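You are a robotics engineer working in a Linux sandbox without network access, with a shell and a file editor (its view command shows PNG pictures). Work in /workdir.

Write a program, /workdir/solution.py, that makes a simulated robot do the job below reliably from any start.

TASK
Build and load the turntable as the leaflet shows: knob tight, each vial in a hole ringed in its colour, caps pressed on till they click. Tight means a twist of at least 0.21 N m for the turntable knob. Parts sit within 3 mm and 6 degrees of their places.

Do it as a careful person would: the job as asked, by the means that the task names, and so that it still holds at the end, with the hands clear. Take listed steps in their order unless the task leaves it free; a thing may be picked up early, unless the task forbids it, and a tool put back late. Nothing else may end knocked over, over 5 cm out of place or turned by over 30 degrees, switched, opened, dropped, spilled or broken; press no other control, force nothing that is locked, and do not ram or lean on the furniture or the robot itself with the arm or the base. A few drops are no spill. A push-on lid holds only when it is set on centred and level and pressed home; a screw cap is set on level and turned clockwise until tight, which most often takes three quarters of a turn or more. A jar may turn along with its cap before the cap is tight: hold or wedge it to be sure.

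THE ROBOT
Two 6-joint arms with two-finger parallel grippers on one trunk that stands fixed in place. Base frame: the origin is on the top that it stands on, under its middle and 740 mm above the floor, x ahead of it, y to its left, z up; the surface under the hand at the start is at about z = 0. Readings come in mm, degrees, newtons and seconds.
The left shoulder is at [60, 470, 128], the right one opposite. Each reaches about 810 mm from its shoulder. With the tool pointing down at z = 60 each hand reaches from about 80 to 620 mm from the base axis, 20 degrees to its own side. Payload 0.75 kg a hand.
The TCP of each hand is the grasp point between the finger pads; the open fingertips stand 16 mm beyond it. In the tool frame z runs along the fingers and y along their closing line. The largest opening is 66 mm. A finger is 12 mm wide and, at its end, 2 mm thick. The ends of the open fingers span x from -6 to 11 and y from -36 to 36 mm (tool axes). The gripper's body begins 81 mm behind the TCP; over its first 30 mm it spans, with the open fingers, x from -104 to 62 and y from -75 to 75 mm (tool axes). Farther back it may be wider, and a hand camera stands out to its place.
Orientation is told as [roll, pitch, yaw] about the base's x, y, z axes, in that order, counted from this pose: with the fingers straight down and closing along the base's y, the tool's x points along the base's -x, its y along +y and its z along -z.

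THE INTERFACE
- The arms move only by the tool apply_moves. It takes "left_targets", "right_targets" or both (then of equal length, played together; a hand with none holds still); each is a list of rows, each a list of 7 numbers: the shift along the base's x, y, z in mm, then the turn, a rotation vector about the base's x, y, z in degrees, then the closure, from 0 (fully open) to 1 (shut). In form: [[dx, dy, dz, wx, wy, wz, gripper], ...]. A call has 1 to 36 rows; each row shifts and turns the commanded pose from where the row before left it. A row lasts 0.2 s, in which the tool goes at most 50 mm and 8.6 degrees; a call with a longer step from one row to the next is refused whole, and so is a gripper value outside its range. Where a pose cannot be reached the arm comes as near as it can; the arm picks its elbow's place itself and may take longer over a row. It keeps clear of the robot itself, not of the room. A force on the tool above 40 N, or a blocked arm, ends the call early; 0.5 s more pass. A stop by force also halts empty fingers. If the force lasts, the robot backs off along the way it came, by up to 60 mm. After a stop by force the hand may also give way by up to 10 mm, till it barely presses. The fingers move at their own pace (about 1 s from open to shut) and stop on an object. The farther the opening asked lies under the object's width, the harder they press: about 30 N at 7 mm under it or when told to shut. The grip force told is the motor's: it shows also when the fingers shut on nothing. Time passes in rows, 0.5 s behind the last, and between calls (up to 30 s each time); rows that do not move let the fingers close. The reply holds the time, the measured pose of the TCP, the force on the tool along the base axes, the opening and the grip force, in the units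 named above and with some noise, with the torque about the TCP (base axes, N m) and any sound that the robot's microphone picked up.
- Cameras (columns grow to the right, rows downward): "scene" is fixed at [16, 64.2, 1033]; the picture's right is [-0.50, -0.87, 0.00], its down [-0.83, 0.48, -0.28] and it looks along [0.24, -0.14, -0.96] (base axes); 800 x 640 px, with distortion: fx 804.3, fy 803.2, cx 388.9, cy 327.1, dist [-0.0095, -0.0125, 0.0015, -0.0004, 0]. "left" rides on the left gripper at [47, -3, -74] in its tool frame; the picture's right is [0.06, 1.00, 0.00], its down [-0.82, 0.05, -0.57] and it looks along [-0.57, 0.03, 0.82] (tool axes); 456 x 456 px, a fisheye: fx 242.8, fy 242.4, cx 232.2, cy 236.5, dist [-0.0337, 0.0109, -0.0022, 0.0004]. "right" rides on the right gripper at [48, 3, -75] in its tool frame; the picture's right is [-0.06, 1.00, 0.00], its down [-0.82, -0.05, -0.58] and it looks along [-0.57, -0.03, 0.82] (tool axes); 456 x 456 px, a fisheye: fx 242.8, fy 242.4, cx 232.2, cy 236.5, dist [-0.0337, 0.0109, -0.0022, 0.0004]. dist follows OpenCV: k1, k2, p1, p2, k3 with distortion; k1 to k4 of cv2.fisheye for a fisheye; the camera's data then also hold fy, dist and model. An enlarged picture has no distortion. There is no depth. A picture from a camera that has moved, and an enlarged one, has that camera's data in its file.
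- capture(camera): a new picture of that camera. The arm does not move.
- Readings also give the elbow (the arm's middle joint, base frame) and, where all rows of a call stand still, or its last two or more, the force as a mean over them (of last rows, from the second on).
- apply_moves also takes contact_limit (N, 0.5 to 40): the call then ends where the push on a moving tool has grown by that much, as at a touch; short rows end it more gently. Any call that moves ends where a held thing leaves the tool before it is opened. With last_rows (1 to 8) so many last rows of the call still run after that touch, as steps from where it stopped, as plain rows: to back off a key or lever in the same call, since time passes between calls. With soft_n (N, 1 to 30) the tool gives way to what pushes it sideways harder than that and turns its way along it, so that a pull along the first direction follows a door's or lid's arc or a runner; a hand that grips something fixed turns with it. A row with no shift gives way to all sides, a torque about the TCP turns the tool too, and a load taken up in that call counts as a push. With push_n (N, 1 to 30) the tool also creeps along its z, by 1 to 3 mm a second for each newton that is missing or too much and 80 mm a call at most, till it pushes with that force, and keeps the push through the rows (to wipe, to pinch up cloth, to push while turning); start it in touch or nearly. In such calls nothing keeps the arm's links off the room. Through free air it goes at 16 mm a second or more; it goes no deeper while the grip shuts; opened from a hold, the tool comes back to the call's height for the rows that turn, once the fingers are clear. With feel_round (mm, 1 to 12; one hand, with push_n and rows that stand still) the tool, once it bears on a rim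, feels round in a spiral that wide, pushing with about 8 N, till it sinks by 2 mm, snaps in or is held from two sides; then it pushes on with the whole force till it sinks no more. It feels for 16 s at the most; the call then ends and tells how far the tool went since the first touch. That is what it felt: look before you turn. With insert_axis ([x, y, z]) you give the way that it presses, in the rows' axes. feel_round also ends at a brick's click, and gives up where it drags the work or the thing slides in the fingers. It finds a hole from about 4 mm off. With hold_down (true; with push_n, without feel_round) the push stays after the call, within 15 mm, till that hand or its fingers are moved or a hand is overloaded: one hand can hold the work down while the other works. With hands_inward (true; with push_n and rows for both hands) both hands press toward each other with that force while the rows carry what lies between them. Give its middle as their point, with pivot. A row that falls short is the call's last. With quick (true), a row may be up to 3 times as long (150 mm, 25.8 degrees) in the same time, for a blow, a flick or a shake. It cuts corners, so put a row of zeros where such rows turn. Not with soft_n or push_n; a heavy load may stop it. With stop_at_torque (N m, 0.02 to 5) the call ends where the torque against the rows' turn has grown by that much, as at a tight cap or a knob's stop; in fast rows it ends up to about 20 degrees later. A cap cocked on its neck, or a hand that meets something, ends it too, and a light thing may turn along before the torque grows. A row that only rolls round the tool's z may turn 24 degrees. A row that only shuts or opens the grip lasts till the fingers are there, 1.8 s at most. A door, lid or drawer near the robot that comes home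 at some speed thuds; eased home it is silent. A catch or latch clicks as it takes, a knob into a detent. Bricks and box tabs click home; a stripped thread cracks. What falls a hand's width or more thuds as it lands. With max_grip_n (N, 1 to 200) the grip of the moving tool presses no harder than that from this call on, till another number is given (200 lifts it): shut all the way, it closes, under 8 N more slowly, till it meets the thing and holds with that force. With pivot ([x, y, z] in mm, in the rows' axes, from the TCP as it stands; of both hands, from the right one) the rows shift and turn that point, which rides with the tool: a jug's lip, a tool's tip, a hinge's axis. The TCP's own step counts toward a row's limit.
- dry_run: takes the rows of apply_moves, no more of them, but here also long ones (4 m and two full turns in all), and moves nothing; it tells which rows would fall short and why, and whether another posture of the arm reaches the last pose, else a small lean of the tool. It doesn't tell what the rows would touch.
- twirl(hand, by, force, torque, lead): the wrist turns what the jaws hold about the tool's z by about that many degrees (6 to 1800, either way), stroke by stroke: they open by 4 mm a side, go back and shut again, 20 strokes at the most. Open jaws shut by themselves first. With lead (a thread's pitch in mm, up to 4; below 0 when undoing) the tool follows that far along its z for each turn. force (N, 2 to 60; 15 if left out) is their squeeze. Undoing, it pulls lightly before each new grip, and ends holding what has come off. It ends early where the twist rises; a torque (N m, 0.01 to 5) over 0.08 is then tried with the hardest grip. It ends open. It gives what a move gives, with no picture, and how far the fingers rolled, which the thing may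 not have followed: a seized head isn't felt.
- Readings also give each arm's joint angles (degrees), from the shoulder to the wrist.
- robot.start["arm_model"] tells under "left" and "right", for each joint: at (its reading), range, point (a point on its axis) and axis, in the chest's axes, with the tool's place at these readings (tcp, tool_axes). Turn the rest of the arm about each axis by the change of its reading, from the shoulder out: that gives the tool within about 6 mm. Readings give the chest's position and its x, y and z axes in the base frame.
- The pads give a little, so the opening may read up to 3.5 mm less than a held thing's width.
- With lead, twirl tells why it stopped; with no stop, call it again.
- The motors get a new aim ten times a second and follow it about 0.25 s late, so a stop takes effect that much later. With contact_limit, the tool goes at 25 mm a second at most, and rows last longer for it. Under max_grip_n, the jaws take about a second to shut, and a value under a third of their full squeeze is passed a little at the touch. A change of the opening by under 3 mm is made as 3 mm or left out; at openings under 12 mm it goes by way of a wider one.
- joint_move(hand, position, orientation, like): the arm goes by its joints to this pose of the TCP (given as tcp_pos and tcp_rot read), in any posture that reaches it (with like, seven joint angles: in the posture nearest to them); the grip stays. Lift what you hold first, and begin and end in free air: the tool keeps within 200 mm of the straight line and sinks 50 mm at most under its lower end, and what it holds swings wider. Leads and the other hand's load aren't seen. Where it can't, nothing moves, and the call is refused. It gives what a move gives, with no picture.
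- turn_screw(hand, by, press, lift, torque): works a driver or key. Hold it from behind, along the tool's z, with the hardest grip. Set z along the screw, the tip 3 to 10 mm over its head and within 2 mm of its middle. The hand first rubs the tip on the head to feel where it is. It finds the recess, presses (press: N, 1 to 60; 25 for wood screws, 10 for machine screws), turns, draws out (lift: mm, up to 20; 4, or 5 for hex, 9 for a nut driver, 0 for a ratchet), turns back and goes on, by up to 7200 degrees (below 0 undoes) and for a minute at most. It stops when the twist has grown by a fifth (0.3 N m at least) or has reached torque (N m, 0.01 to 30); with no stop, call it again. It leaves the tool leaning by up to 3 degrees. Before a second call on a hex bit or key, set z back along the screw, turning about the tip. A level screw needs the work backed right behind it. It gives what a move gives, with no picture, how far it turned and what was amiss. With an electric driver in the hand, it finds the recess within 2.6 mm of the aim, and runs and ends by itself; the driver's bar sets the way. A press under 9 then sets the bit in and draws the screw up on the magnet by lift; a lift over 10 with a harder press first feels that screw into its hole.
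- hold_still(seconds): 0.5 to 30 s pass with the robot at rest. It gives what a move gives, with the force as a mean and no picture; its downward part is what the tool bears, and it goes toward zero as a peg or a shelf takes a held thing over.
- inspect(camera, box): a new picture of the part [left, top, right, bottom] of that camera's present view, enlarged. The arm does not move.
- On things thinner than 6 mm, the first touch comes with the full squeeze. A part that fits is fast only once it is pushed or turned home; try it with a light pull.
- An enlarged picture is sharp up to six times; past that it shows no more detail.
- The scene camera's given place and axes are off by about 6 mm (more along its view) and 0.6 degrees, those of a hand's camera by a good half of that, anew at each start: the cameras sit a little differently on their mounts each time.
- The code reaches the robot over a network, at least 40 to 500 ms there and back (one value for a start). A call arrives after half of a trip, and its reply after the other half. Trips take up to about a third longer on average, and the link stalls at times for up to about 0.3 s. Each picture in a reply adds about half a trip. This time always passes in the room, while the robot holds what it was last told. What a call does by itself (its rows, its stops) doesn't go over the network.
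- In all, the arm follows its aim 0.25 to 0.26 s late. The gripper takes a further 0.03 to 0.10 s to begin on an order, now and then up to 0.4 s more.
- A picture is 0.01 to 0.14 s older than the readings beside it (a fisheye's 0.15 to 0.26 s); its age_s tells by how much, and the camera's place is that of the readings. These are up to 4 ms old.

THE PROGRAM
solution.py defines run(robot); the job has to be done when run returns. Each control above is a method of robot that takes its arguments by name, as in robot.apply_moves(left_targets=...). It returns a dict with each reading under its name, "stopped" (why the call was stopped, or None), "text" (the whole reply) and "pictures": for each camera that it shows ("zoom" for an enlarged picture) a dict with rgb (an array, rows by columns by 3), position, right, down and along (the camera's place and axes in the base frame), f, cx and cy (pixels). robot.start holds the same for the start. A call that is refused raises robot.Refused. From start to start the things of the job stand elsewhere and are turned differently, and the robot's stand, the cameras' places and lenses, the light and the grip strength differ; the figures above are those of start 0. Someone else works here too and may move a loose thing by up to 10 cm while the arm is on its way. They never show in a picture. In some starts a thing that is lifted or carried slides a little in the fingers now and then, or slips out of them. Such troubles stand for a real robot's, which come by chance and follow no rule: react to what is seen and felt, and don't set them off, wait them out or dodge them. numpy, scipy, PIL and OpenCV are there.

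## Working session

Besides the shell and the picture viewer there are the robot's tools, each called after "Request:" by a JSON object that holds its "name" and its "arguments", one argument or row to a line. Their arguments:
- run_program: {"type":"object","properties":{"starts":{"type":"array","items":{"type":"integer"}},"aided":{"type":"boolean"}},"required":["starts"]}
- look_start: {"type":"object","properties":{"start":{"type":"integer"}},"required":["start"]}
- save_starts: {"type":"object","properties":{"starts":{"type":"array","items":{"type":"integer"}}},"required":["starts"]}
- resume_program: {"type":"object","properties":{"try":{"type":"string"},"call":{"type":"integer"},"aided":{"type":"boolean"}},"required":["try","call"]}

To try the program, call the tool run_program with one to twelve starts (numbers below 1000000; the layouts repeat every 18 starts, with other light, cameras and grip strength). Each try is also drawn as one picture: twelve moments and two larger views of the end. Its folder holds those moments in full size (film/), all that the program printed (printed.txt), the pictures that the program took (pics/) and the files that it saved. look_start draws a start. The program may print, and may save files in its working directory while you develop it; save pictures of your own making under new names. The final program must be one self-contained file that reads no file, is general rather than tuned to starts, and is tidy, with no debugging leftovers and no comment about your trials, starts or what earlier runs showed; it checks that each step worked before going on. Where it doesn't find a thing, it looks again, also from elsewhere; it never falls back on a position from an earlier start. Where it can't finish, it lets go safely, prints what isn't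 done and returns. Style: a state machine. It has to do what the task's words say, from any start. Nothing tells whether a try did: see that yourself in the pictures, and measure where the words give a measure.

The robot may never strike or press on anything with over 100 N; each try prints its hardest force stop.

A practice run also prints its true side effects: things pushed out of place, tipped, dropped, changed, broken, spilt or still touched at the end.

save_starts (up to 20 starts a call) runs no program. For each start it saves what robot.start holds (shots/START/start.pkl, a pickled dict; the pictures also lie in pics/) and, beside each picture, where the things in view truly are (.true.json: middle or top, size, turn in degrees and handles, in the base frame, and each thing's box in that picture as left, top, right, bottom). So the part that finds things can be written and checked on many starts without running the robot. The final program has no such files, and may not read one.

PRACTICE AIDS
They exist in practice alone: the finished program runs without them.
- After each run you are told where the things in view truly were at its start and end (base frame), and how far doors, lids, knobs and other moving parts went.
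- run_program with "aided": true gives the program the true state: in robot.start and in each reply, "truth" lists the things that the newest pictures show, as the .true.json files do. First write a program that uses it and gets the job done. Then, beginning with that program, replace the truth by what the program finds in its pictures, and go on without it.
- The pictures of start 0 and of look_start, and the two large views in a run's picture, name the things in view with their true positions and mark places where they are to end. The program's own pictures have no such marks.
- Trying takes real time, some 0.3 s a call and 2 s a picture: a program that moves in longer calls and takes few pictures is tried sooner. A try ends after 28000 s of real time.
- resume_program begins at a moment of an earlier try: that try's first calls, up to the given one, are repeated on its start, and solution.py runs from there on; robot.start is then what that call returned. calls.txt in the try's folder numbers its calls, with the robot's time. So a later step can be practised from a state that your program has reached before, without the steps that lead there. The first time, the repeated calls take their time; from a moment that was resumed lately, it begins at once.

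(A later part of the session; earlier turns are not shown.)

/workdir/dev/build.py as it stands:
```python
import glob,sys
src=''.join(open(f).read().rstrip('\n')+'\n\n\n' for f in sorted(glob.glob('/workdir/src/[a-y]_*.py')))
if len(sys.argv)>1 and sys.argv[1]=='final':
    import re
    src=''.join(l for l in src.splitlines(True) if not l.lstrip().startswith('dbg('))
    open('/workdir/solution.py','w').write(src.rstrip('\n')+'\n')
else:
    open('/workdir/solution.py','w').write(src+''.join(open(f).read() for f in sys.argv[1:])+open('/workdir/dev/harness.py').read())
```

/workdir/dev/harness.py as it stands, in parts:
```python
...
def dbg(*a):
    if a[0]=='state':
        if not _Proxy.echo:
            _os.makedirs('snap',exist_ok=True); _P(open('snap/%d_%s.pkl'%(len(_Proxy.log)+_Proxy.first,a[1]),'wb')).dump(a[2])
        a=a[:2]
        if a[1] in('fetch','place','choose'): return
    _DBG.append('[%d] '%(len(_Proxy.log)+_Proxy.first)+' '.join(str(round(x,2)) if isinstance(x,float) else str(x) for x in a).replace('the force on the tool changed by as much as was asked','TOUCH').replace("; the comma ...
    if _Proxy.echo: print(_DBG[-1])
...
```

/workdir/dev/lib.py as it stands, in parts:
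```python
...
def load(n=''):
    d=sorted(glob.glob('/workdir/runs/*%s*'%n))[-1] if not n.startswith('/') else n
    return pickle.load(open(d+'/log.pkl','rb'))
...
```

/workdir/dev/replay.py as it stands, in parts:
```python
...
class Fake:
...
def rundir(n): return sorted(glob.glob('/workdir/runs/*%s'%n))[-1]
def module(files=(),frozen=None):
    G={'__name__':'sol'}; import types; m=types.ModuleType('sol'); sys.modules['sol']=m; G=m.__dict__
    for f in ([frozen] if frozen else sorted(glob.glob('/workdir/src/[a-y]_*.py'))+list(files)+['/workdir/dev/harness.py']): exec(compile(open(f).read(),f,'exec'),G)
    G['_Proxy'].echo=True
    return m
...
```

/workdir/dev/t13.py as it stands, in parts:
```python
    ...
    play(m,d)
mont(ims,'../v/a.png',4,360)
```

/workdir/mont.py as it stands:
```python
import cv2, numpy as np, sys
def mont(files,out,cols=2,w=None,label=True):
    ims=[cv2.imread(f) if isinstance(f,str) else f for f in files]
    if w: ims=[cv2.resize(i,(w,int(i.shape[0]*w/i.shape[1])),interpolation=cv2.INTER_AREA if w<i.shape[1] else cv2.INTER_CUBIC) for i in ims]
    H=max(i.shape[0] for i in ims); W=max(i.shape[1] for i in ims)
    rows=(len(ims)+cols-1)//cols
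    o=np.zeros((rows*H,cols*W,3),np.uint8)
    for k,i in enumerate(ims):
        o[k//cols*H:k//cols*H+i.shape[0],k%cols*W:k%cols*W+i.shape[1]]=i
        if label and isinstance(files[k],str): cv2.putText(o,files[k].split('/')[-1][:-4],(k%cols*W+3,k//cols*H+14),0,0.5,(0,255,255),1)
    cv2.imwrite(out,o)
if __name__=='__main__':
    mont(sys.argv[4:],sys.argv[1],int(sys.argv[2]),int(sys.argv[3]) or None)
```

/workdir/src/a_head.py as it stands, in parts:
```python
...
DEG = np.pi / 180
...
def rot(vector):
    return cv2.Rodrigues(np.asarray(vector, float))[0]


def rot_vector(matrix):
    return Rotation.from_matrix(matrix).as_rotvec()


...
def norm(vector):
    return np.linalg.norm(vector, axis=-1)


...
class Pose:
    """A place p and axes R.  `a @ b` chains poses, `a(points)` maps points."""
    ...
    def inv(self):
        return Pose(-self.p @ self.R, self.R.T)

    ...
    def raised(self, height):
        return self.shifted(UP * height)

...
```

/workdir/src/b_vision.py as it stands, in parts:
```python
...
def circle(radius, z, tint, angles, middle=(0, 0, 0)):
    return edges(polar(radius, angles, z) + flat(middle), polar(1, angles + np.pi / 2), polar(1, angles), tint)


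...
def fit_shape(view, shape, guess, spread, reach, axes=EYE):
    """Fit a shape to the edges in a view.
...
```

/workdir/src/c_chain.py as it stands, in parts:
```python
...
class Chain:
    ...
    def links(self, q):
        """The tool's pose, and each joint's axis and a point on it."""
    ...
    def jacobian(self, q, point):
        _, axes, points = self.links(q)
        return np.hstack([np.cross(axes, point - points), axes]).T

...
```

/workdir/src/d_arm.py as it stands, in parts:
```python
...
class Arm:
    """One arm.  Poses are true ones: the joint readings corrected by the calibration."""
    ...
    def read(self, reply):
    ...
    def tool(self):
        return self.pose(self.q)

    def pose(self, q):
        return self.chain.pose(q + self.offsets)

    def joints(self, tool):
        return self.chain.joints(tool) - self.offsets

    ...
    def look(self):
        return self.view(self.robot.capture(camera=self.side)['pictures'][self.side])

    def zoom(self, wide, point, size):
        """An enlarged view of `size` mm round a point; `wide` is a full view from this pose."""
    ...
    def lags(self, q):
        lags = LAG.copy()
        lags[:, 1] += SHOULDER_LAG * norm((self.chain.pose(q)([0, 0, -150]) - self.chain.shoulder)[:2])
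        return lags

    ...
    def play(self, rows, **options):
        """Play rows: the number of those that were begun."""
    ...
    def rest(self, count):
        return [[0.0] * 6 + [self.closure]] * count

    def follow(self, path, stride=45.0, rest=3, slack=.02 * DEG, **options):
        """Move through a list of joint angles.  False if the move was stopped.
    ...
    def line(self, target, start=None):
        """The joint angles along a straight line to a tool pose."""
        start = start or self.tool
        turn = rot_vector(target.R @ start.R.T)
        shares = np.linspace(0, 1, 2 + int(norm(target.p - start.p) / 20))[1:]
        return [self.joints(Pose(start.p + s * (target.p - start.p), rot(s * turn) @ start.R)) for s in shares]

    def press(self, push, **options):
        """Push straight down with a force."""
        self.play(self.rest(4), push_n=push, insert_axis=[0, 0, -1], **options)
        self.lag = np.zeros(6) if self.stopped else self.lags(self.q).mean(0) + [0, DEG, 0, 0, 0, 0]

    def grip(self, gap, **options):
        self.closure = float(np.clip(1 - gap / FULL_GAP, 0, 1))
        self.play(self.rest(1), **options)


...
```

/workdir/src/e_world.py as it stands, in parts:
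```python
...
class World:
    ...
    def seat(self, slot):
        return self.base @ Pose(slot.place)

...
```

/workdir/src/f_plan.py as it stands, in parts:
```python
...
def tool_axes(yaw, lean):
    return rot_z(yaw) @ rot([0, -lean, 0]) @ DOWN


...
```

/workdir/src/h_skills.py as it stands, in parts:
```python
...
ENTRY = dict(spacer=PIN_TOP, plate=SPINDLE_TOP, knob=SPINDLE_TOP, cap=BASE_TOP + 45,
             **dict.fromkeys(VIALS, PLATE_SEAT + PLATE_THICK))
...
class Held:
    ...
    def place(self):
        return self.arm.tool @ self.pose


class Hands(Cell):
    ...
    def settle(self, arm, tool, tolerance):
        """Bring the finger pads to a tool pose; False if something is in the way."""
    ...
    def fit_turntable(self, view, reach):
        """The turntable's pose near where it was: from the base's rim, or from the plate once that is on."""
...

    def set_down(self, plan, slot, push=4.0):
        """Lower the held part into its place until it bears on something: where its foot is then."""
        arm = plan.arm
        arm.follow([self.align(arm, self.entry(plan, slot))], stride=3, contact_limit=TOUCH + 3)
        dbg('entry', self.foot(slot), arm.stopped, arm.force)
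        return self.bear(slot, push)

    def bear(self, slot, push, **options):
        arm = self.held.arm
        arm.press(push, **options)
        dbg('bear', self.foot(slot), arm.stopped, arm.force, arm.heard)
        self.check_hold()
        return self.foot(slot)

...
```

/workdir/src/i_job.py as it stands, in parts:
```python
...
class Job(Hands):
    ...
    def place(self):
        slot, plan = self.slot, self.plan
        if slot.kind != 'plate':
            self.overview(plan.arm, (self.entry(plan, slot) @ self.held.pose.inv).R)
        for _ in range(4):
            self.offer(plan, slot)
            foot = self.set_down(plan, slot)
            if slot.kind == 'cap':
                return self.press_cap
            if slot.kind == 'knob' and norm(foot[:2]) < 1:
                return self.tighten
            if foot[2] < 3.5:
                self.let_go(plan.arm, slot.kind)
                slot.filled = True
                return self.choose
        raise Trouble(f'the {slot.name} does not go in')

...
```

View /workdir/v/a.png

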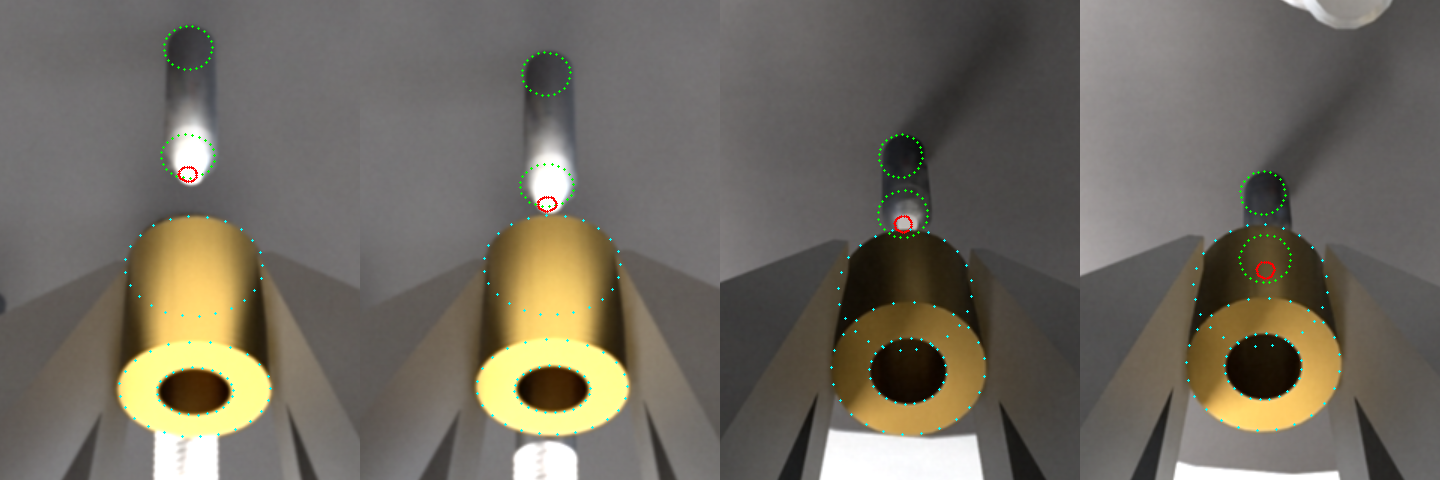

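```bash
cd /workdir && cat > dev/ed.py <<'E'
import os; os.chdir('/workdir')
def sub(f,a,b):
    f='src/'+[x for x in os.listdir('src') if x.startswith(f)][0] if '/' not in f else f
    s=open(f).read(); assert a in s,(f,a); open(f,'w').write(s.replace(a,b))
def between(f,a,b,new):
    f='src/'+[x for x in os.listdir('src') if x.startswith(f)][0] if '/' not in f else f
    s=open(f).read(); i=s.index(a); j=s.index(b,i) if b else len(s); open(f,'w').write(s[:i]+new+s[j:])
E
cd dev && python3 - <<'E'
from ed import *
sub('d','def press(self, push, **options):','def press(self, push, seconds, **options):')
sub('d','self.play(self.rest(4), push_n','self.play(self.rest(round(5 * seconds)), push_n')
sub('h','def set_down(self, plan, slot, push=4.0):','def set_down(self, plan, slot, push):')
sub('h','return self.bear(slot, push)','return self.bear(slot, push, 1.6 + (ENTRY[slot.kind] - slot.place[2]) / 15)')
sub('h','def bear(self, slot, push, **options):','def bear(self, slot, push, seconds, **options):')
sub('h','arm.press(push, **options)','arm.press(push, seconds, **options)')
sub('i',"foot = self.set_down(plan, slot)","foot = self.set_down(plan, slot, 4 if slot.kind in ('knob', 'cap') else 7)")
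sub('i',"""            if foot[2] < 3.5:""","""            if slot.kind != 'knob' and foot[2] > 3.5:
                foot = self.bear(slot, 8, .8, feel_round=3)
            if foot[2] < 3.5:""")
E
cd .. && python3 dev/build.py
```

```text
(no output)
```

Request:
{"name": "run_program", "arguments": {
  "starts": [3,0]
}}

```text
start 3: the program ran to its end; ended at 309 s after 138 calls; force stops 0; side effects: none; picture: runs/016_start3/film.png
truly, at the start (base frame, mm): turntable base middle [281.0, -23.0, 35.0], turned -88.0 degrees; brass spacer middle [222.0, 181.0, 8.0], turned -58.0 degrees; brass spacer middle [-13.0, 128.0, 8.0], turned 43.0 degrees; brass spacer middle [269.0, 99.0, 8.0], turned 136.0 degrees; hole plate middle [352.0, 225.0, 9.0], turned 7.0 degrees; blue banded vial middle [233.0, -186.0, 23.0], turned 134.0 degrees; orange banded vial middle [154.0, 149.0, 23.0], turned -12.0 degrees; green banded vial middle [93.0, -155.0, 23.0], turned -8.0 degrees; orange banded vial middle [366.0, -326.0, 23.0], turned 25.0 degrees; green banded vial middle [418.0, -90.0, 23.0], turned -116.0 degrees; blue banded vial middle [142.0, -138.0, 23.0], turned 133.0 degrees; turntable knob middle [95.0, 284.0, 8.0], turned 117.0 degrees; snap cap middle [544.0, -183.0, 6.0], turned 23.0 degrees; snap cap middle [416.0, 14.0, 6.0], turned -166.0 degrees; snap cap middle [312.0, -321.0, 6.0], turned 160.0 degrees; snap cap middle [50.0, -104.0, 6.0], turned 61.0 degrees
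truly, at the end (base frame, mm): turntable base middle [281.0, -23.0, 35.0], turned -88.0 degrees; brass spacer middle [315.0, -23.0, 32.0], turned -12.0 degrees; brass spacer middle [269.0, 8.0, 32.0], turned 120.0 degrees; brass spacer middle [270.0, -56.0, 32.0], turned 98.0 degrees; hole plate middle [365.0, 280.0, 9.0], turned 8.0 degrees; blue banded vial middle [233.0, -186.0, 23.0], turned 134.0 degrees; orange banded vial middle [154.0, 149.0, 23.0], turned -12.0 degrees; green banded vial middle [93.0, -155.0, 23.0], turned -8.0 degrees; orange banded vial middle [366.0, -326.0, 23.0], turned 25.0 degrees; green banded vial middle [418.0, -90.0, 23.0], turned -116.0 degrees; blue banded vial middle [142.0, -138.0, 23.0], turned 133.0 degrees; turntable knob middle [95.0, 284.0, 8.0], turned 117.0 degrees; snap cap middle [544.0, -183.0, 6.0], turned 23.0 degrees; snap cap middle [416.0, 14.0, 6.0], turned -166.0 degrees; snap cap middle [312.0, -321.0, 6.0], turned 160.0 degrees; snap cap middle [50.0, -104.0, 6.0], turned 61.0 degrees
the plate is not where it was
calls 138 real 114

start 0: the program ran to its end; ended at 363 s after 175 calls; force stops 0; side effects: tt knob is still touched; picture: runs/016_start0/film.png
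truly, at the start (base frame, mm): turntable base middle [352.0, -14.0, 35.0], turned -102.0 degrees; brass spacer middle [212.0, 227.0, 8.0], turned -121.0 degrees; brass spacer middle [219.0, 154.0, 8.0], turned -11.0 degrees; brass spacer middle [89.0, -3.0, 8.0], turned -9.0 degrees; hole plate middle [357.0, 211.0, 9.0], turned 168.0 degrees; blue banded vial middle [481.0, -348.0, 23.0], turned -125.0 degrees; orange banded vial middle [186.0, -111.0, 23.0], turned -65.0 degrees; green banded vial middle [99.0, -313.0, 23.0], turned 150.0 degrees; orange banded vial middle [187.0, -183.0, 23.0], turned 112.0 degrees; green banded vial middle [255.0, -219.0, 23.0], turned 102.0 degrees; blue banded vial middle [203.0, -375.0, 23.0], turned 137.0 degrees; turntable knob middle [211.0, 77.0, 8.0], turned 159.0 degrees; snap cap middle [224.0, -268.0, 6.0], turned -34.0 degrees; snap cap middle [143.0, -297.0, 6.0], turned -138.0 degrees; snap cap middle [322.0, -450.0, 6.0], turned -2.0 degrees; snap cap middle [63.0, -65.0, 6.0], turned -33.0 degrees
truly, at the end (base frame, mm): turntable base middle [352.0, -14.0, 35.0], turned -102.0 degrees; brass spacer middle [385.0, -22.0, 32.0], turned -90.0 degrees; hole plate middle [352.0, -14.0, 49.0], turned -102.0 degrees; blue banded vial middle [481.0, -348.0, 23.0], turned -125.0 degrees; orange banded vial middle [186.0, -111.0, 23.0], turned -65.0 degrees; green banded vial middle [99.0, -313.0, 23.0], turned 150.0 degrees; orange banded vial middle [187.0, -183.0, 23.0], turned 112.0 degrees; green banded vial middle [255.0, -219.0, 23.0], turned 102.0 degrees; blue banded vial middle [203.0, -375.0, 23.0], turned 137.0 degrees; turntable knob middle [352.0, -14.0, 74.0], turned 143.0 degrees; snap cap middle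 [224.0, -268.0, 6.0], turned -34.0 degrees; snap cap middle [143.0, -297.0, 6.0], turned -138.0 degrees; snap cap middle [63.0, -65.0, 6.0], turned -33.0 degrees; snap cap middle [197.0, 12.0, 6.0], turned -129.0 degrees; black indicator electrode middle [321.0, 460.0, 56.0], turned -90.0 degrees; gas inlet tube middle [321.0, 420.0, 54.0], turned -90.0 degrees
calls 175 real 137
```

```bash
cd /workdir && grep -E "entry|bear|touch" runs/016_start0/dbg.txt; ls runs/016_start0/snap | tr '\n' ' '; cat > dev/e9.py <<'E'
RESUME='/workdir/runs/016_start0/snap/175_tighten.pkl'
def resumed(job,name):
    arm=job.held.arm; w=job.world; slot=job.slot; hold=job.held.pose
    sign=np.sign(arm.chain.links(arm.q)[1][5]@arm.reading.R[:,2]); dbg('sign',sign,arm.q/DEG,hold.p)
    def roll(angle,step,**o):
        n=int(abs(angle)/step)+1; q=arm.q
        arm.follow([q+np.eye(6)[5]*sign*a for a in np.linspace(0,angle,n+1)[1:]],slack=9,**o)
        dbg('roll',(arm.q[5]-q[5])*sign/DEG,w.seat(slot).inv((arm.tool@hold).p),w.seat(slot).inv(arm.tool([0,0,16])),arm.force,'T %.2f %.2f %.2f'%tuple(arm.torque),arm.gap,arm.stopped,arm.heard)
    z=w.seat(slot).inv((arm.tool@hold).p)[2]; turned=0
    for k in range(11):
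        q=arm.q[5]; roll(160*DEG-sign*q,8*DEG,stop_at_torque=.15); turned+=abs(arm.q[5]-q); st=arm.stopped
        if st: break
        arm.grip(44); job.held=None
        roll(-160*DEG-sign*arm.q[5],8*DEG)
        v=arm.look(); f=job.fit_turntable(v,3); w.base=f.pose
        g=w.seat(slot).raised(max(0,z-turned/2/np.pi*1.25)); zv=arm.zoom(v,g([0,0,10]),60); kf=fit_shape(zv,knob_shape,g,[.3,.3,3,.3,.3,.01],2); dbg('knob',turned/DEG,w.seat(slot).inv(kf.pose.p),kf.share)
        job.settle(arm,Pose(g([0,0,21]),tool_axes(np.arctan2(-arm.tool.R[0,1],arm.tool.R[1,1]),0)),.8)
        arm.grip(0,max_grip_n=15)
    for k in range(6):
        roll(3*DEG,1*DEG)
    job.fit_turntable(arm.look(),5)
E
python3 dev/build.py dev/e9.py
```

```text
[85] entry [ 0.8  1.1 21.2]  [-1.7 -1.2  0.4]
[86] bear [0.1 0.2 0.7]  [-2.1 -2.5  5.0] 
[113] entry [ 0.1 -0.6 22.9]  [-1.2  1.8 -0.3]
[114] bear [-0.5 -0.1  0.2]  [-0.6  0.5  6.2] 
[133] entry [ 1.4  0.1 22.9]  [-2.0  2.4  0.7]
[134] bear [-0.2  0.3 -0.2]  [-1.0  2.4  5.6] 
[152] entry [-0.3  0.2 27.6]  [-1.2  1.5 -0.2]
[153] bear [0.2 0.1 0.7]  [-2.3  4.3  2.2] 
[174] entry [-0.3  0.4  8.7]  [ -6.5 -10.0   4.5]
[175] bear [-0.3  0.4  8.7]  [-4.6 -8.9  5.5] 
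0_survey.pkl 116_choose.pkl 116_fetch.pkl 126_place.pkl 136_choose.pkl 136_fetch.pkl 145_place.pkl 155_choose.pkl 155_fetch.pkl 166_place.pkl 175_tighten.pkl 60_choose.pkl 60_fetch.pkl 74_place.pkl 88_choose.pkl 88_fetch.pkl 99_place.pkl 
```

Request:
{"name": "resume_program", "arguments": {
  "try": "016_start0",
  "call": 175
}}

```text
start 0: the program ran to its end; ended at 595 s after 86 calls; force stops 0; side effects: tt knob is still touched; picture: runs/017_start0/film.png
truly, at the start (base frame, mm): turntable base middle [352.0, -14.0, 35.0], turned -102.0 degrees; brass spacer middle [212.0, 227.0, 8.0], turned -121.0 degrees; brass spacer middle [219.0, 154.0, 8.0], turned -11.0 degrees; brass spacer middle [89.0, -3.0, 8.0], turned -9.0 degrees; hole plate middle [357.0, 211.0, 9.0], turned 168.0 degrees; blue banded vial middle [481.0, -348.0, 23.0], turned -125.0 degrees; orange banded vial middle [186.0, -111.0, 23.0], turned -65.0 degrees; green banded vial middle [99.0, -313.0, 23.0], turned 150.0 degrees; orange banded vial middle [187.0, -183.0, 23.0], turned 112.0 degrees; green banded vial middle [255.0, -219.0, 23.0], turned 102.0 degrees; blue banded vial middle [203.0, -375.0, 23.0], turned 137.0 degrees; turntable knob middle [211.0, 77.0, 8.0], turned 159.0 degrees; snap cap middle [224.0, -268.0, 6.0], turned -34.0 degrees; snap cap middle [143.0, -297.0, 6.0], turned -138.0 degrees; snap cap middle [322.0, -450.0, 6.0], turned -2.0 degrees; snap cap middle [63.0, -65.0, 6.0], turned -33.0 degrees
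truly, at the end (base frame, mm): turntable base middle [354.0, -24.0, 35.0], turned -115.0 degrees; brass spacer middle [385.0, -39.0, 32.0], turned -103.0 degrees; brass spacer middle [330.0, -48.0, 32.0], turned -35.0 degrees; brass spacer middle [356.0, 10.0, 32.0], turned -50.0 degrees; hole plate middle [354.0, -23.0, 49.0], turned -115.0 degrees; blue banded vial middle [481.0, -348.0, 23.0], turned -125.0 degrees; orange banded vial middle [186.0, -111.0, 23.0], turned -65.0 degrees; green banded vial middle [99.0, -313.0, 23.0], turned 150.0 degrees; orange banded vial middle [187.0, -183.0, 23.0], turned 112.0 degrees; green banded vial middle [255.0, -219.0, 23.0], turned 102.0 degrees; blue banded vial middle [203.0, -375.0, 23.0], turned 137.0 degrees; turntable knob middle [354.0, -24.0, 66.0], turned 115.0 degrees; snap cap middle [224.0, -268.0, 6.0], turned -34.0 degrees; snap cap middle [143.0, -297.0, 6.0], turned -138.0 degrees; snap cap middle [322.0, -450.0, 6.0], turned -2.0 degrees; snap cap middle [63.0, -65.0, 6.0], turned -33.0 degrees
calls 86 real 93
```

```bash
cd /workdir && cut -c1-230 runs/017_start0/dbg.txt | grep -v settle
```

```text
[175] sign 1.0 [56.4 42.4 52.7  0.9 87.3 -7.0] [-0.4 -0.0 16.5]
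[176] roll 166.62 [-0.0  0.8  7.5] [-0.1  0.4  8.0] [-4.7 -8.6  1.8] T 0.07 0.04 0.02 29.9  
[179] roll -318.71 [-1.0 -0.2  1.5] [-1.2 -0.5  2.0] [ 0.1 -0.6  0.4] T -0.04 0.01 -0.02 43.9  
[180] turntable [-0.3  0.0  0.3] [-0.1 -0.1 -0.0] 0.81 204
[181] knob 166.62 [-0.6  0.7  7.4] 0.62
[189] roll 319.09 [-0.3 -0.2 15.0] [-0.4 -0.5 15.4] [-1.0 -2.1 -5.8] T 0.11 -0.08 0.06 30.6  
[192] roll -319.62 [-0.1 -1.6 25.3] [-0.4 -1.9 25.7] [-0.7 -2.5 -0.8] T -0.01 -0.07 -0.03 43.5  
[193] turntable [-0.3 -0.2  0.1] [ 0.0  0.0 -3.3] 0.83 221
[194] knob 485.71 [-0.7  0.6  6.8] 0.69
[200] roll 319.82 [-2.2  1.8 15.0] [-2.2  1.4 15.4] [-2.0 -3.0 -5.8] T 0.09 -0.09 0.06 31.0  
[203] roll -318.78 [-1.2  0.2 20.6] [-1.4 -0.1 21.0] [ 0.6  1.8 -0.6] T -0.07 0.05 -0.01 44.0  
[204] turntable [ 0.8 -1.9 -0.1] [ 0.0  0.0 -2.1] 0.83 214
[205] knob 805.54 [-0.6  0.6  5.5] 0.56
[211] roll 318.73 [-1.4  2.2  9.8] [-1.4  1.8 10.3] [ 4.6  4.3 -0.5] T -0.06 0.04 0.05 31.2  
[214] roll -318.87 [ 2.1  1.2 13.2] [ 1.9  1.0 13.7] [ 0.1  0.4 -1.1] T 0.05 -0.03 0.00 44.2  
[215] turntable [ 0.0 -1.7  0.0] [-0.1 -0.0 -1.2] 0.89 209
[216] knob 1124.27 [-0.6  0.7  4.2] 0.59
[221] roll 318.96 [-1.6  1.8  8.0] [-1.6  1.5  8.5] [ 3.1  4.1 -0.3] T -0.05 0.01 0.06 29.9  
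[224] roll -318.89 [-1.1  0.9 11.8] [-1.3  0.6 12.2] [-1.1 -1.8 -0.6] T 0.04 -0.02 -0.02 43.9  
[225] turntable [ 0.4 -2.0 -0.1] [ 0.1 -0.0 -2.0] 0.86 204
[226] knob 1443.23 [-0.6  0.6  3.2] 0.59
[230] roll 319.25 [-2.7  2.3  7.0] [-2.6  1.9  7.5] [-1.2 -3.7 -2.8] T 0.10 -0.03 0.04 29.9  
[233] roll -319.1 [1.8 0.9 7.0] [1.6 0.7 7.5] [-0.9 -0.8 -1.4] T 0.06 -0.04 -0.01 43.9  
[234] turntable [ 1.4 -3.2 -0.1] [-0.1 -0.0 -3.4] 0.82 202
[235] knob 1762.48 [-0.5  0.6  2.1] 0.68
[243] roll 319.06 [-0.6  0.5  8.9] [-0.5  0.1  9.4] [-0.8 -1.9 -2.2] T 0.03 -0.12 0.05 30.0  
[246] roll -320.03 [ 1.2 -1.0 10.4] [ 1.0 -1.3 10.9] [ 1.8  2.1 -0.5] T -0.06 0.01 -0.02 44.0  
[247] turntable [ 0.1 -0.7  0.0] [ 0.0 -0.0 -0.6] 0.87 197
[248] knob 2081.54 [-0.6  0.5  1.2] 0.57
[254] roll 102.3 [-0.7  0.8  7.6] [-1.0  1.1  8.1] [-0.6 -0.3  0.5] T -0.02 0.05 -0.08 30.5 stopped in row 14: the torque grew by the amount asked 
[255] roll 0.59 [-0.7  0.8  7.6] [-1.0  1.1  8.1] [-0.3 -0.6  1.0] T -0.05 0.02 0.24 30.4  
[256] roll 2.82 [-0.8  0.9  7.6] [-1.1  1.2  8.1] [2.1 3.4 3.9] T -0.16 0.18 0.25 30.4  
[257] roll 2.95 [-1.1  1.2  7.6] [-1.3  1.5  8.1] [-0.7 -1.1  2.5] T -0.04 0.09 0.28 30.6  
[258] roll 3.24 [-1.5  1.5  7.6] [-1.7  1.8  8.1] [-1.7 -4.5  1.8] T -0.02 0.03 0.22 30.7  
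[259] roll 3.24 [-2.0  2.3  7.6] [-2.2  2.6  8.1] [-3.1 -3.9  0.5] T 0.04 -0.12 0.23 30.8  
[260] roll 3.37 [-2.1  3.0  7.7] [-2.3  3.3  8.1] [-4.3 -6.5  3.3] T 0.00 0.05 0.12 30.5  
[261] turntable [0.2 0.4 0.2] [ 0.1  0.1 -0.1] 0.85 178
```

```bash
cd /workdir && sed -n '5,24p' runs/017_start0/dbg.txt | cut -c1-120; cd dev; python3 - <<'E'
from replay import *
np.set_printoptions(precision=1,suppress=True,linewidth=200)
s,log=pickle.load(open(rundir('017_start0')+'/calls.pkl','rb'))
for i,(n,k,r) in enumerate(log[:30],176):
    if n=='apply_moves':
        rows=np.array(k['right_targets']); print(i,len(rows),rows[:,:6].sum(0),r['right_tcp_pos'],r['right_joint angles'],r['right_contact_force'],r['right_finger_gap'],(r['stopped'] or '')[:20])
E
```

```text
[181] knob 166.62 [-0.6  0.7  7.4] 0.62
[182] settle [-0.2  0.0  7.1]
[183] settle [-1.1  0.4  2.1]
[184] settle [ 1.0  1.0 -1.8]
[185] settle [-0.3 -1.0 -1.7]
[186] settle [0.4 0.0 0.8]
[189] roll 319.09 [-0.3 -0.2 15.0] [-0.4 -0.5 15.4] [-1.0 -2.1 -5.8] T 0.11 -0.08 0.06 30.6  
[192] roll -319.62 [-0.1 -1.6 25.3] [-0.4 -1.9 25.7] [-0.7 -2.5 -0.8] T -0.01 -0.07 -0.03 43.5  
[193] turntable [-0.3 -0.2  0.1] [ 0.0  0.0 -3.3] 0.83 221
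[194] knob 485.71 [-0.7  0.6  6.8] 0.69
[195] settle [ 0.1  0.1 -8.8]
[196] settle [-1.6 -0.3 -4.3]
[197] settle [ 0.0 -0.6  1.4]
[200] roll 319.82 [-2.2  1.8 15.0] [-2.2  1.4 15.4] [-2.0 -3.0 -5.8] T 0.09 -0.09 0.06 31.0  
[203] roll -318.78 [-1.2  0.2 20.6] [-1.4 -0.1 21.0] [ 0.6  1.8 -0.6] T -0.07 0.05 -0.01 44.0  
[204] turntable [ 0.8 -1.9 -0.1] [ 0.0  0.0 -2.1] 0.83 214
[205] knob 805.54 [-0.6  0.6  5.5] 0.56
[206] settle [-1.3 -0.2 -7.1]
[207] settle [ 1.5 -0.5 -1.9]
[208] settle [-1.0  0.2 -0.3]
176 24 [  -0.1   -0.2    0.    -4.9   -2.5 -167. ] [354.3, -20.0, 82.3] [56.6, 43.5, 0.0, 50.9, 0.7, 88.8, 159.6] [-4.7, -8.6, 1.8] 29.9 
177 1 [0. 0. 0. 0. 0. 0.] [354.3, -20.0, 82.2] [56.6, 43.5, 0.0, 50.9, 0.7, 88.8, 159.5] [0.4, 1.1, 0.5] 43.9 
178 36 [ -0.1   0.1  -0.    9.9   7.7 287.3] [356.3, -19.3, 76.4] [56.5, 44.6, 0.0, 50.1, 0.3, 89.0, -127.2] [2.8, 2.9, 0.7] 43.9 
179 7 [ 0.  -0.1  0.   1.1  0.9 31.9] [355.7, -19.2, 76.3] [56.6, 44.6, 0.0, 50.1, 0.4, 89.0, -159.2] [0.1, -0.6, 0.4] 43.9 
182 10 [-2.1 -0.4 26.4  2.4 -1.9 -0.1] [353.5, -19.7, 94.6] [56.8, 41.4, 0.0, 52.3, 0.3, 87.7, -159.0] [2.5, 5.0, -0.8] 43.9 
183 9 [  1.1   0.8 -18.3  -1.5   1.5   0.2] [352.7, -19.3, 89.7] [56.8, 42.1, 0.0, 52.0, 0.6, 87.9, -159.1] [-2.0, -2.8, 0.3] 43.9 
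184 6 [ 2.7 -0.  -2.1 -0.2 -0.6 -0.4] [354.8, -18.6, 85.8] [56.8, 42.8, 0.0, 51.4, 0.3, 87.9, -159.1] [-4.1, -5.3, 0.1] 43.9 
185 8 [-3.3 -2.1 13.1  1.  -0.1 -0.1] [353.5, -20.6, 86.0] [56.7, 42.5, 0.0, 52.0, 0.3, 88.0, -158.8] [4.4, 6.4, -0.4] 43.9 
186 7 [ 1.7  3.2  5.6  0.9 -0.5  0.5] [354.2, -19.6, 88.4] [56.7, 42.2, 0.0, 52.0, 0.3, 87.7, -159.2] [3.0, 3.1, -1.3] 43.9 
187 1 [0. 0. 0. 0. 0. 0.] [355.0, -19.8, 88.8] [56.6, 42.2, 0.0, 52.0, 0.3, 87.7, -159.3] [1.4, 3.6, 0.3] 30.9 
188 36 [   0.1   -0.1   -0.     1.1    6.9 -287.3] [353.5, -19.2, 89.2] [56.9, 41.7, 0.0, 52.9, 0.2, 86.9, 127.7] [-1.9, -3.0, -6.1] 30.8 
189 7 [ -0.1   0.   -0.    0.1   0.8 -31.9] [354.1, -19.3, 89.8] [56.8, 41.7, 0.0, 52.7, 0.2, 87.1, 159.7] [-1.0, -2.1, -5.8] 30.6 
190 1 [0. 0. 0. 0. 0. 0.] [354.2, -19.3, 89.3] [56.8, 41.7, 0.0, 52.8, 0.2, 86.9, 159.6] [1.7, 3.1, 0.6] 43.5 
191 36 [ -0.1   0.1   0.   -2.8  -8.2 287.5] [353.6, -17.0, 97.7] [56.6, 40.9, 0.0, 52.6, 1.1, 86.8, -127.7] [1.5, 1.7, 0.1] 43.5 
192 7 [ 0.  -0.1 -0.  -0.3 -0.9 31.9] [354.4, -18.3, 100.0] [56.6, 40.9, 0.0, 52.1, 0.8, 87.5, -160.0] [-0.7, -2.5, -0.8] 43.5 
195 10 [ -1.9  -2.5 -28.9  -3.5   1.4  -0.1] [353.7, -19.6, 77.9] [56.8, 43.5, 0.0, 51.8, 0.1, 87.8, -159.6] [-1.1, -1.5, 0.2] 43.5 
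196 9 [-0.5 -1.2 20.   2.1 -0.6  0.2] [352.1, -20.1, 82.3] [56.8, 42.7, 0.0, 52.4, 0.5, 87.7, -159.7] [4.3, 6.0, 0.0] 43.5 
197 7 [ 3.1  0.8  8.2  0.5 -1.   0.1] [353.6, -20.4, 88.0] [56.7, 42.4, 0.0, 51.8, 0.3, 88.2, -159.7] [0.9, 2.3, -1.7] 43.5 
198 1 [0. 0. 0. 0. 0. 0.] [354.9, -20.2, 89.9] [56.7, 42.2, 0.0, 51.8, 0.2, 87.9, -160.1] [3.7, 5.8, 0.2] 31.1 
199 36 [   0.2   -0.1    0.     2.2    3.5 -281.1] [353.8, -21.5, 89.8] [56.8, 41.5, 0.0, 53.0, -0.2, 87.2, 120.6] [-1.4, -2.3, -6.0] 31.1 
200 8 [ -0.1   0.   -0.    0.3   0.5 -39. ] [355.1, -21.8, 89.9] [56.7, 41.6, 0.0, 52.9, -0.1, 87.2, 159.7] [-2.0, -3.0, -5.8] 31.0 
201 1 [0. 0. 0. 0. 0. 0.] [355.1, -21.9, 89.8] [56.7, 41.5, 0.0, 53.0, -0.1, 87.2, 159.7] [1.0, 0.2, 0.2] 44.0 
202 36 [ -0.1   0.1   0.   -3.9  -3.6 287.6] [354.4, -20.8, 91.6] [56.8, 41.1, 0.0, 53.4, -0.1, 86.7, -127.0] [1.4, 1.9, -0.1] 44.0 
203 7 [ 0.  -0.1 -0.  -0.4 -0.4 32. ] [354.7, -20.3, 95.4] [56.8, 41.1, 0.0, 52.7, -0.1, 87.2, -159.1] [0.6, 1.8, -0.6] 44.0 
```

```bash
cd /workdir/dev && python3 - <<'E'
from ed import *
sub('d','''    def press(self''','''    def relax(self):
        """Put the aim in the middle of the joints' play, so that the arm does not creep."""
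        lag = self.lags(self.q).mean(0)
        a, b = self.chain.pose(self.q + self.lag), self.chain.pose(self.q + lag)
        self.play([[*map(float, np.r_[b.p - a.p, rot_vector(b.R @ a.R.T) / DEG]), self.closure]])
        self.lag = lag

    def press(self''')
E
cd .. ; cat > dev/e9.py <<'E'
RESUME='/workdir/runs/016_start0/snap/175_tighten.pkl'
def resumed(job,name):
    arm=job.held.arm; w=job.world; slot=job.slot; hold=job.held.pose
    def say(n): dbg(n,arm.q[5]/DEG,w.seat(slot).inv(arm.tool([0,0,16])),arm.force,'T %.2f %.2f %.2f'%tuple(arm.torque),arm.gap,arm.stopped,arm.heard)
    z=8.5; arm.relax(); say('start')
    for k in range(5):
        r=job.robot.twirl(hand=arm.side,by=720,force=15,lead=1.25); arm.read(r); arm.closure=0.; job.held=None; say('twirl'); dbg(r['text'][r['text'].find('fingers rolled'):].replace('\n',' | '))
        z-=r['fingers rolled']/360*1.25; st=arm.stopped
        v=arm.look(); f=job.fit_turntable(v,3); w.base=f.pose
        g=w.seat(slot).raised(max(0,z)); zv=arm.zoom(v,g([0,0,10]),60); kf=fit_shape(zv,knob_shape,g,[.3,.3,3,.3,.3,.01],2); dbg('knob',z,w.seat(slot).inv(kf.pose.p),kf.share)
        arm.closure=1-44/66
        if st:
            arm.follow([np.r_[arm.q[:5],-60*DEG]])
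        job.settle(arm,Pose(g([0,0,21]),tool_axes(np.arctan2(-arm.tool.R[0,1],arm.tool.R[1,1]),0)),.8); arm.relax(); say('relaxed')
        if st: break
    arm.grip(0,max_grip_n=200)
    for k in range(9):
        ax=arm.reading.R[:,2]
        arm.play(arm.rest(3)+[[0.,0.,0.,*map(float,ax*.6),1.]]*5+arm.rest(2),push_n=12,insert_axis=[0,0,-1]); say('tight')
        if arm.torque[2]>.85: break
    arm.grip(44); job.fit_turntable(arm.look(),5)
E
python3 dev/build.py dev/e9.py
```

```text
(no output)
```

Request:
{"name": "resume_program", "arguments": {
  "try": "016_start0",
  "call": 175
}}

```text
start 0: the program ran to its end; ended at 474 s after 21 calls; force stops 0; side effects: none; picture: runs/018_start0/film.png
truly, at the start (base frame, mm): turntable base middle [352.0, -14.0, 35.0], turned -102.0 degrees; brass spacer middle [212.0, 227.0, 8.0], turned -121.0 degrees; brass spacer middle [219.0, 154.0, 8.0], turned -11.0 degrees; brass spacer middle [89.0, -3.0, 8.0], turned -9.0 degrees; hole plate middle [357.0, 211.0, 9.0], turned 168.0 degrees; blue banded vial middle [481.0, -348.0, 23.0], turned -125.0 degrees; orange banded vial middle [186.0, -111.0, 23.0], turned -65.0 degrees; green banded vial middle [99.0, -313.0, 23.0], turned 150.0 degrees; orange banded vial middle [187.0, -183.0, 23.0], turned 112.0 degrees; green banded vial middle [255.0, -219.0, 23.0], turned 102.0 degrees; blue banded vial middle [203.0, -375.0, 23.0], turned 137.0 degrees; turntable knob middle [211.0, 77.0, 8.0], turned 159.0 degrees; snap cap middle [224.0, -268.0, 6.0], turned -34.0 degrees; snap cap middle [143.0, -297.0, 6.0], turned -138.0 degrees; snap cap middle [322.0, -450.0, 6.0], turned -2.0 degrees; snap cap middle [63.0, -65.0, 6.0], turned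 -33.0 degrees
truly, at the end (base frame, mm): turntable base middle [352.0, -14.0, 35.0], turned -102.0 degrees; brass spacer middle [347.0, 20.0, 32.0], turned -38.0 degrees; hole plate middle [352.0, -14.0, 49.0], turned -101.0 degrees; blue banded vial middle [481.0, -348.0, 23.0], turned -125.0 degrees; orange banded vial middle [186.0, -111.0, 23.0], turned -65.0 degrees; green banded vial middle [99.0, -313.0, 23.0], turned 150.0 degrees; orange banded vial middle [187.0, -183.0, 23.0], turned 112.0 degrees; green banded vial middle [255.0, -219.0, 23.0], turned 102.0 degrees; turntable knob middle [352.0, -14.0, 73.0], turned -50.0 degrees; snap cap middle [224.0, -268.0, 6.0], turned -34.0 degrees; snap cap middle [143.0, -297.0, 6.0], turned -138.0 degrees; snap cap middle [63.0, -65.0, 6.0], turned -33.0 degrees; snap cap middle [197.0, 12.0, 6.0], turned -129.0 degrees; black indicator electrode middle [321.0, 460.0, 56.0], turned -90.0 degrees; gas inlet tube middle [321.0, 420.0, 54.0], turned -90.0 degrees; orange drying tube middle [321.0, 500.0, 53.0], turned -90.0 degrees
calls 21 real 35
```

```bash
cd /workdir && cut -c1-260 runs/018_start0/dbg.txt
```

```text
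[176] start -7.13 [-0.1  0.5  9.1] [-2.3 -4.9 -2.0] T -0.01 -0.11 -0.04 30.2  
[177] twirl 27.84 [-1.2 -0.6 -9.4] [0.4 1.3 0.1] T -0.10 0.07 0.01 66.0 it turns too hard, or the strokes slip, at about 0.46 N m 
[177] fingers rolled: 187.0 | strokes: 5 | stopped: it turns too hard, or the strokes slip, at about 0.46 N m
[178] turntable [ 0.3 -0.2  0.3] [0.1 0.1 1.1] 0.83 223
[179] knob 7.85 [0.2 0.0 7.5] 0.66
[181] settle [ 0.1 -0.8 -1.5]
[182] settle [-1.2  0.7  0.6]
[183] settle [-0.1 -0.5 -1.5]
[184] relaxed -59.18 [-0.2  0.2 10.8] [ 1.5  2.5 -0.8] T 0.00 -0.07 0.01 44.0  
[186] tight -56.6 [ 0.1  0.1 10.7] [-2.5 -3.5 11.7] T -0.19 0.24 0.04 30.2  
[187] tight -53.88 [-0.1  0.0 10.7] [-4.5 -6.4 15.8] T -0.18 0.20 0.07 30.1  
[188] tight -50.4 [ 0.0  0.1 10.6] [-3.9 -6.1 13.9] T -0.11 0.14 0.05 30.1  
[189] tight -47.72 [ 0.0  0.1 10.6] [-3.1 -6.7 13.4] T -0.18 0.12 0.05 30.1  
[190] tight -44.52 [ 0.0  0.0 10.5] [-1.8 -3.0 15.0] T -0.21 0.15 0.03 30.0  
[191] tight -41.68 [-0.0  0.1 10.5] [-2.5 -2.8 14.7] T -0.15 0.26 0.08 30.0  
[192] tight -38.66 [-0.0 -0.1 10.5] [-0.9 -2.6 10.4] T -0.15 0.03 0.04 30.0  
[193] tight -35.38 [ 0.1 -0.0 10.5] [-1.3 -3.2 13.5] T -0.13 0.23 0.06 29.9  
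[194] tight -32.5 [-0.0 -0.2 10.4] [-2.1 -2.8 13.1] T -0.17 0.07 0.01 29.9  
[196] turntable [0.0 0.2 0.0] [-0.1  0.1 -0.0] 0.87 199
```

```bash
cd /workdir/dev && cat > t14.py <<'E'
from replay import *
m=module(); np.set_printoptions(precision=2,suppress=True,linewidth=200)
def steps(d):
    f=Fake(d); arms={s:m.Arm(f,s) for s in('left','right')}; out=[]
    def tau(a,r):
        F=np.array(r.get(a.side+'_mean force',a.force)); J=a.chain.jacobian(a.q,a.reading.p); J[:3]/=1000
        return J.T@np.r_[F,a.torque]
    last={}
    for i,(n,k,r) in enumerate(f.log,1):
        if n in('capture','inspect','dry_run'): continue
        for s,a in arms.items():
            rows=k.get(s+'_targets'); q0=a.q
            if rows is None: continue
            a.read(r); t=tau(a,r); p=a.chain.pose(q0)
            for row in rows: p=m.Pose(p.p+row[:3],m.rot(np.radians(row[3:6]))@p.R)
            dc=a.chain.joints(p)-q0
            if s in last and not a.stopped and 'push_n' not in k:
                out.append((np.degrees(dc),np.degrees(a.q-q0),last[s],t,m.norm((a.chain.pose(a.q)([0,0,-150])-a.chain.shoulder)[:2])))
            last[s]=t
    return out
O=sum((steps(d) for d in sorted(glob.glob('../runs/01[2-6]_*'))),[])
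W,H=420,300; im=np.full((2*H,3*W,3),255,np.uint8)
for j in range(6):
    S=[o for o in O if np.abs(o[0]).max()<4]
    x=np.array([o[0][j]-o[1][j] for o in S]); y=np.array([o[3][j]-o[2][j] for o in S]); k=(x@y)/(y@y)
    up=[o for o in O if o[1][j]>.3]; dn=[o for o in O if o[1][j]<-.3]
    print(j,'deg per Nm %.2f resid %.2f of %.2f'%(k,np.std(x-k*y),np.std(x)),'tau after + %.2f±%.2f after - %.2f±%.2f'%(np.median([o[3][j] for o in up]),np.std([o[3][j] for o in up]),np.median([o[3][j] for o in dn]),np.std([o[3][j] for o in dn])))
    ox,oy=(j%3)*W+W//2,(j//3)*H+H//2
    cv2.line(im,(ox-200,oy),(ox+200,oy),(0,0,0)); cv2.line(im,(ox,oy-140),(ox,oy+140),(0,0,0)); cv2.putText(im,'j%d'%j,(ox-200,oy-125),0,.6,(0,0,0))
    for a,b in zip(x,y): cv2.circle(im,(int(ox+a*100),int(oy-b/np.std(y)*40)),2,(0,0,255),-1)
cv2.imwrite('../v/a.png',im)
for lo,hi in((150,300),(300,400),(400,480),(480,600)):
    print(lo,[('%.2f±%.2f'%(np.median(a),np.std(a))) for a in ([o[3][j] for o in O if lo<o[4]<hi and sg*o[1][j]>.3] for j in(1,2) for sg in(1,-1))])
E
python3 t14.py
```

```text
0 deg per Nm -0.11 resid 0.12 of 0.12 tau after + 0.00±0.14 after - -0.01±0.13
1 deg per Nm -0.31 resid 0.77 of 0.81 tau after + 0.18±0.50 after - -0.01±0.40
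2 deg per Nm -0.18 resid 0.46 of 0.49 tau after + -0.76±0.45 after - 0.96±0.49
3 deg per Nm -1.59 resid 0.22 of 0.25 tau after + -0.02±0.06 after - 0.01±0.05
4 deg per Nm 0.01 resid 0.43 of 0.43 tau after + -0.09±0.64 after - -0.05±0.68
5 deg per Nm -2.50 resid 2.06 of 2.06 tau after + 0.00±0.02 after - -0.00±0.02
150 ['-0.18±0.25', '-0.09±0.17', '-0.60±0.22', '0.76±0.21']
300 ['-0.35±0.33', '0.06±0.40', '-0.49±0.29', '0.77±0.25']
400 ['0.14±0.46', '0.07±0.39', '-1.02±0.34', '1.01±0.41']
480 ['0.43±0.56', '0.00±0.49', '-1.23±0.63', '1.16±0.58']
```

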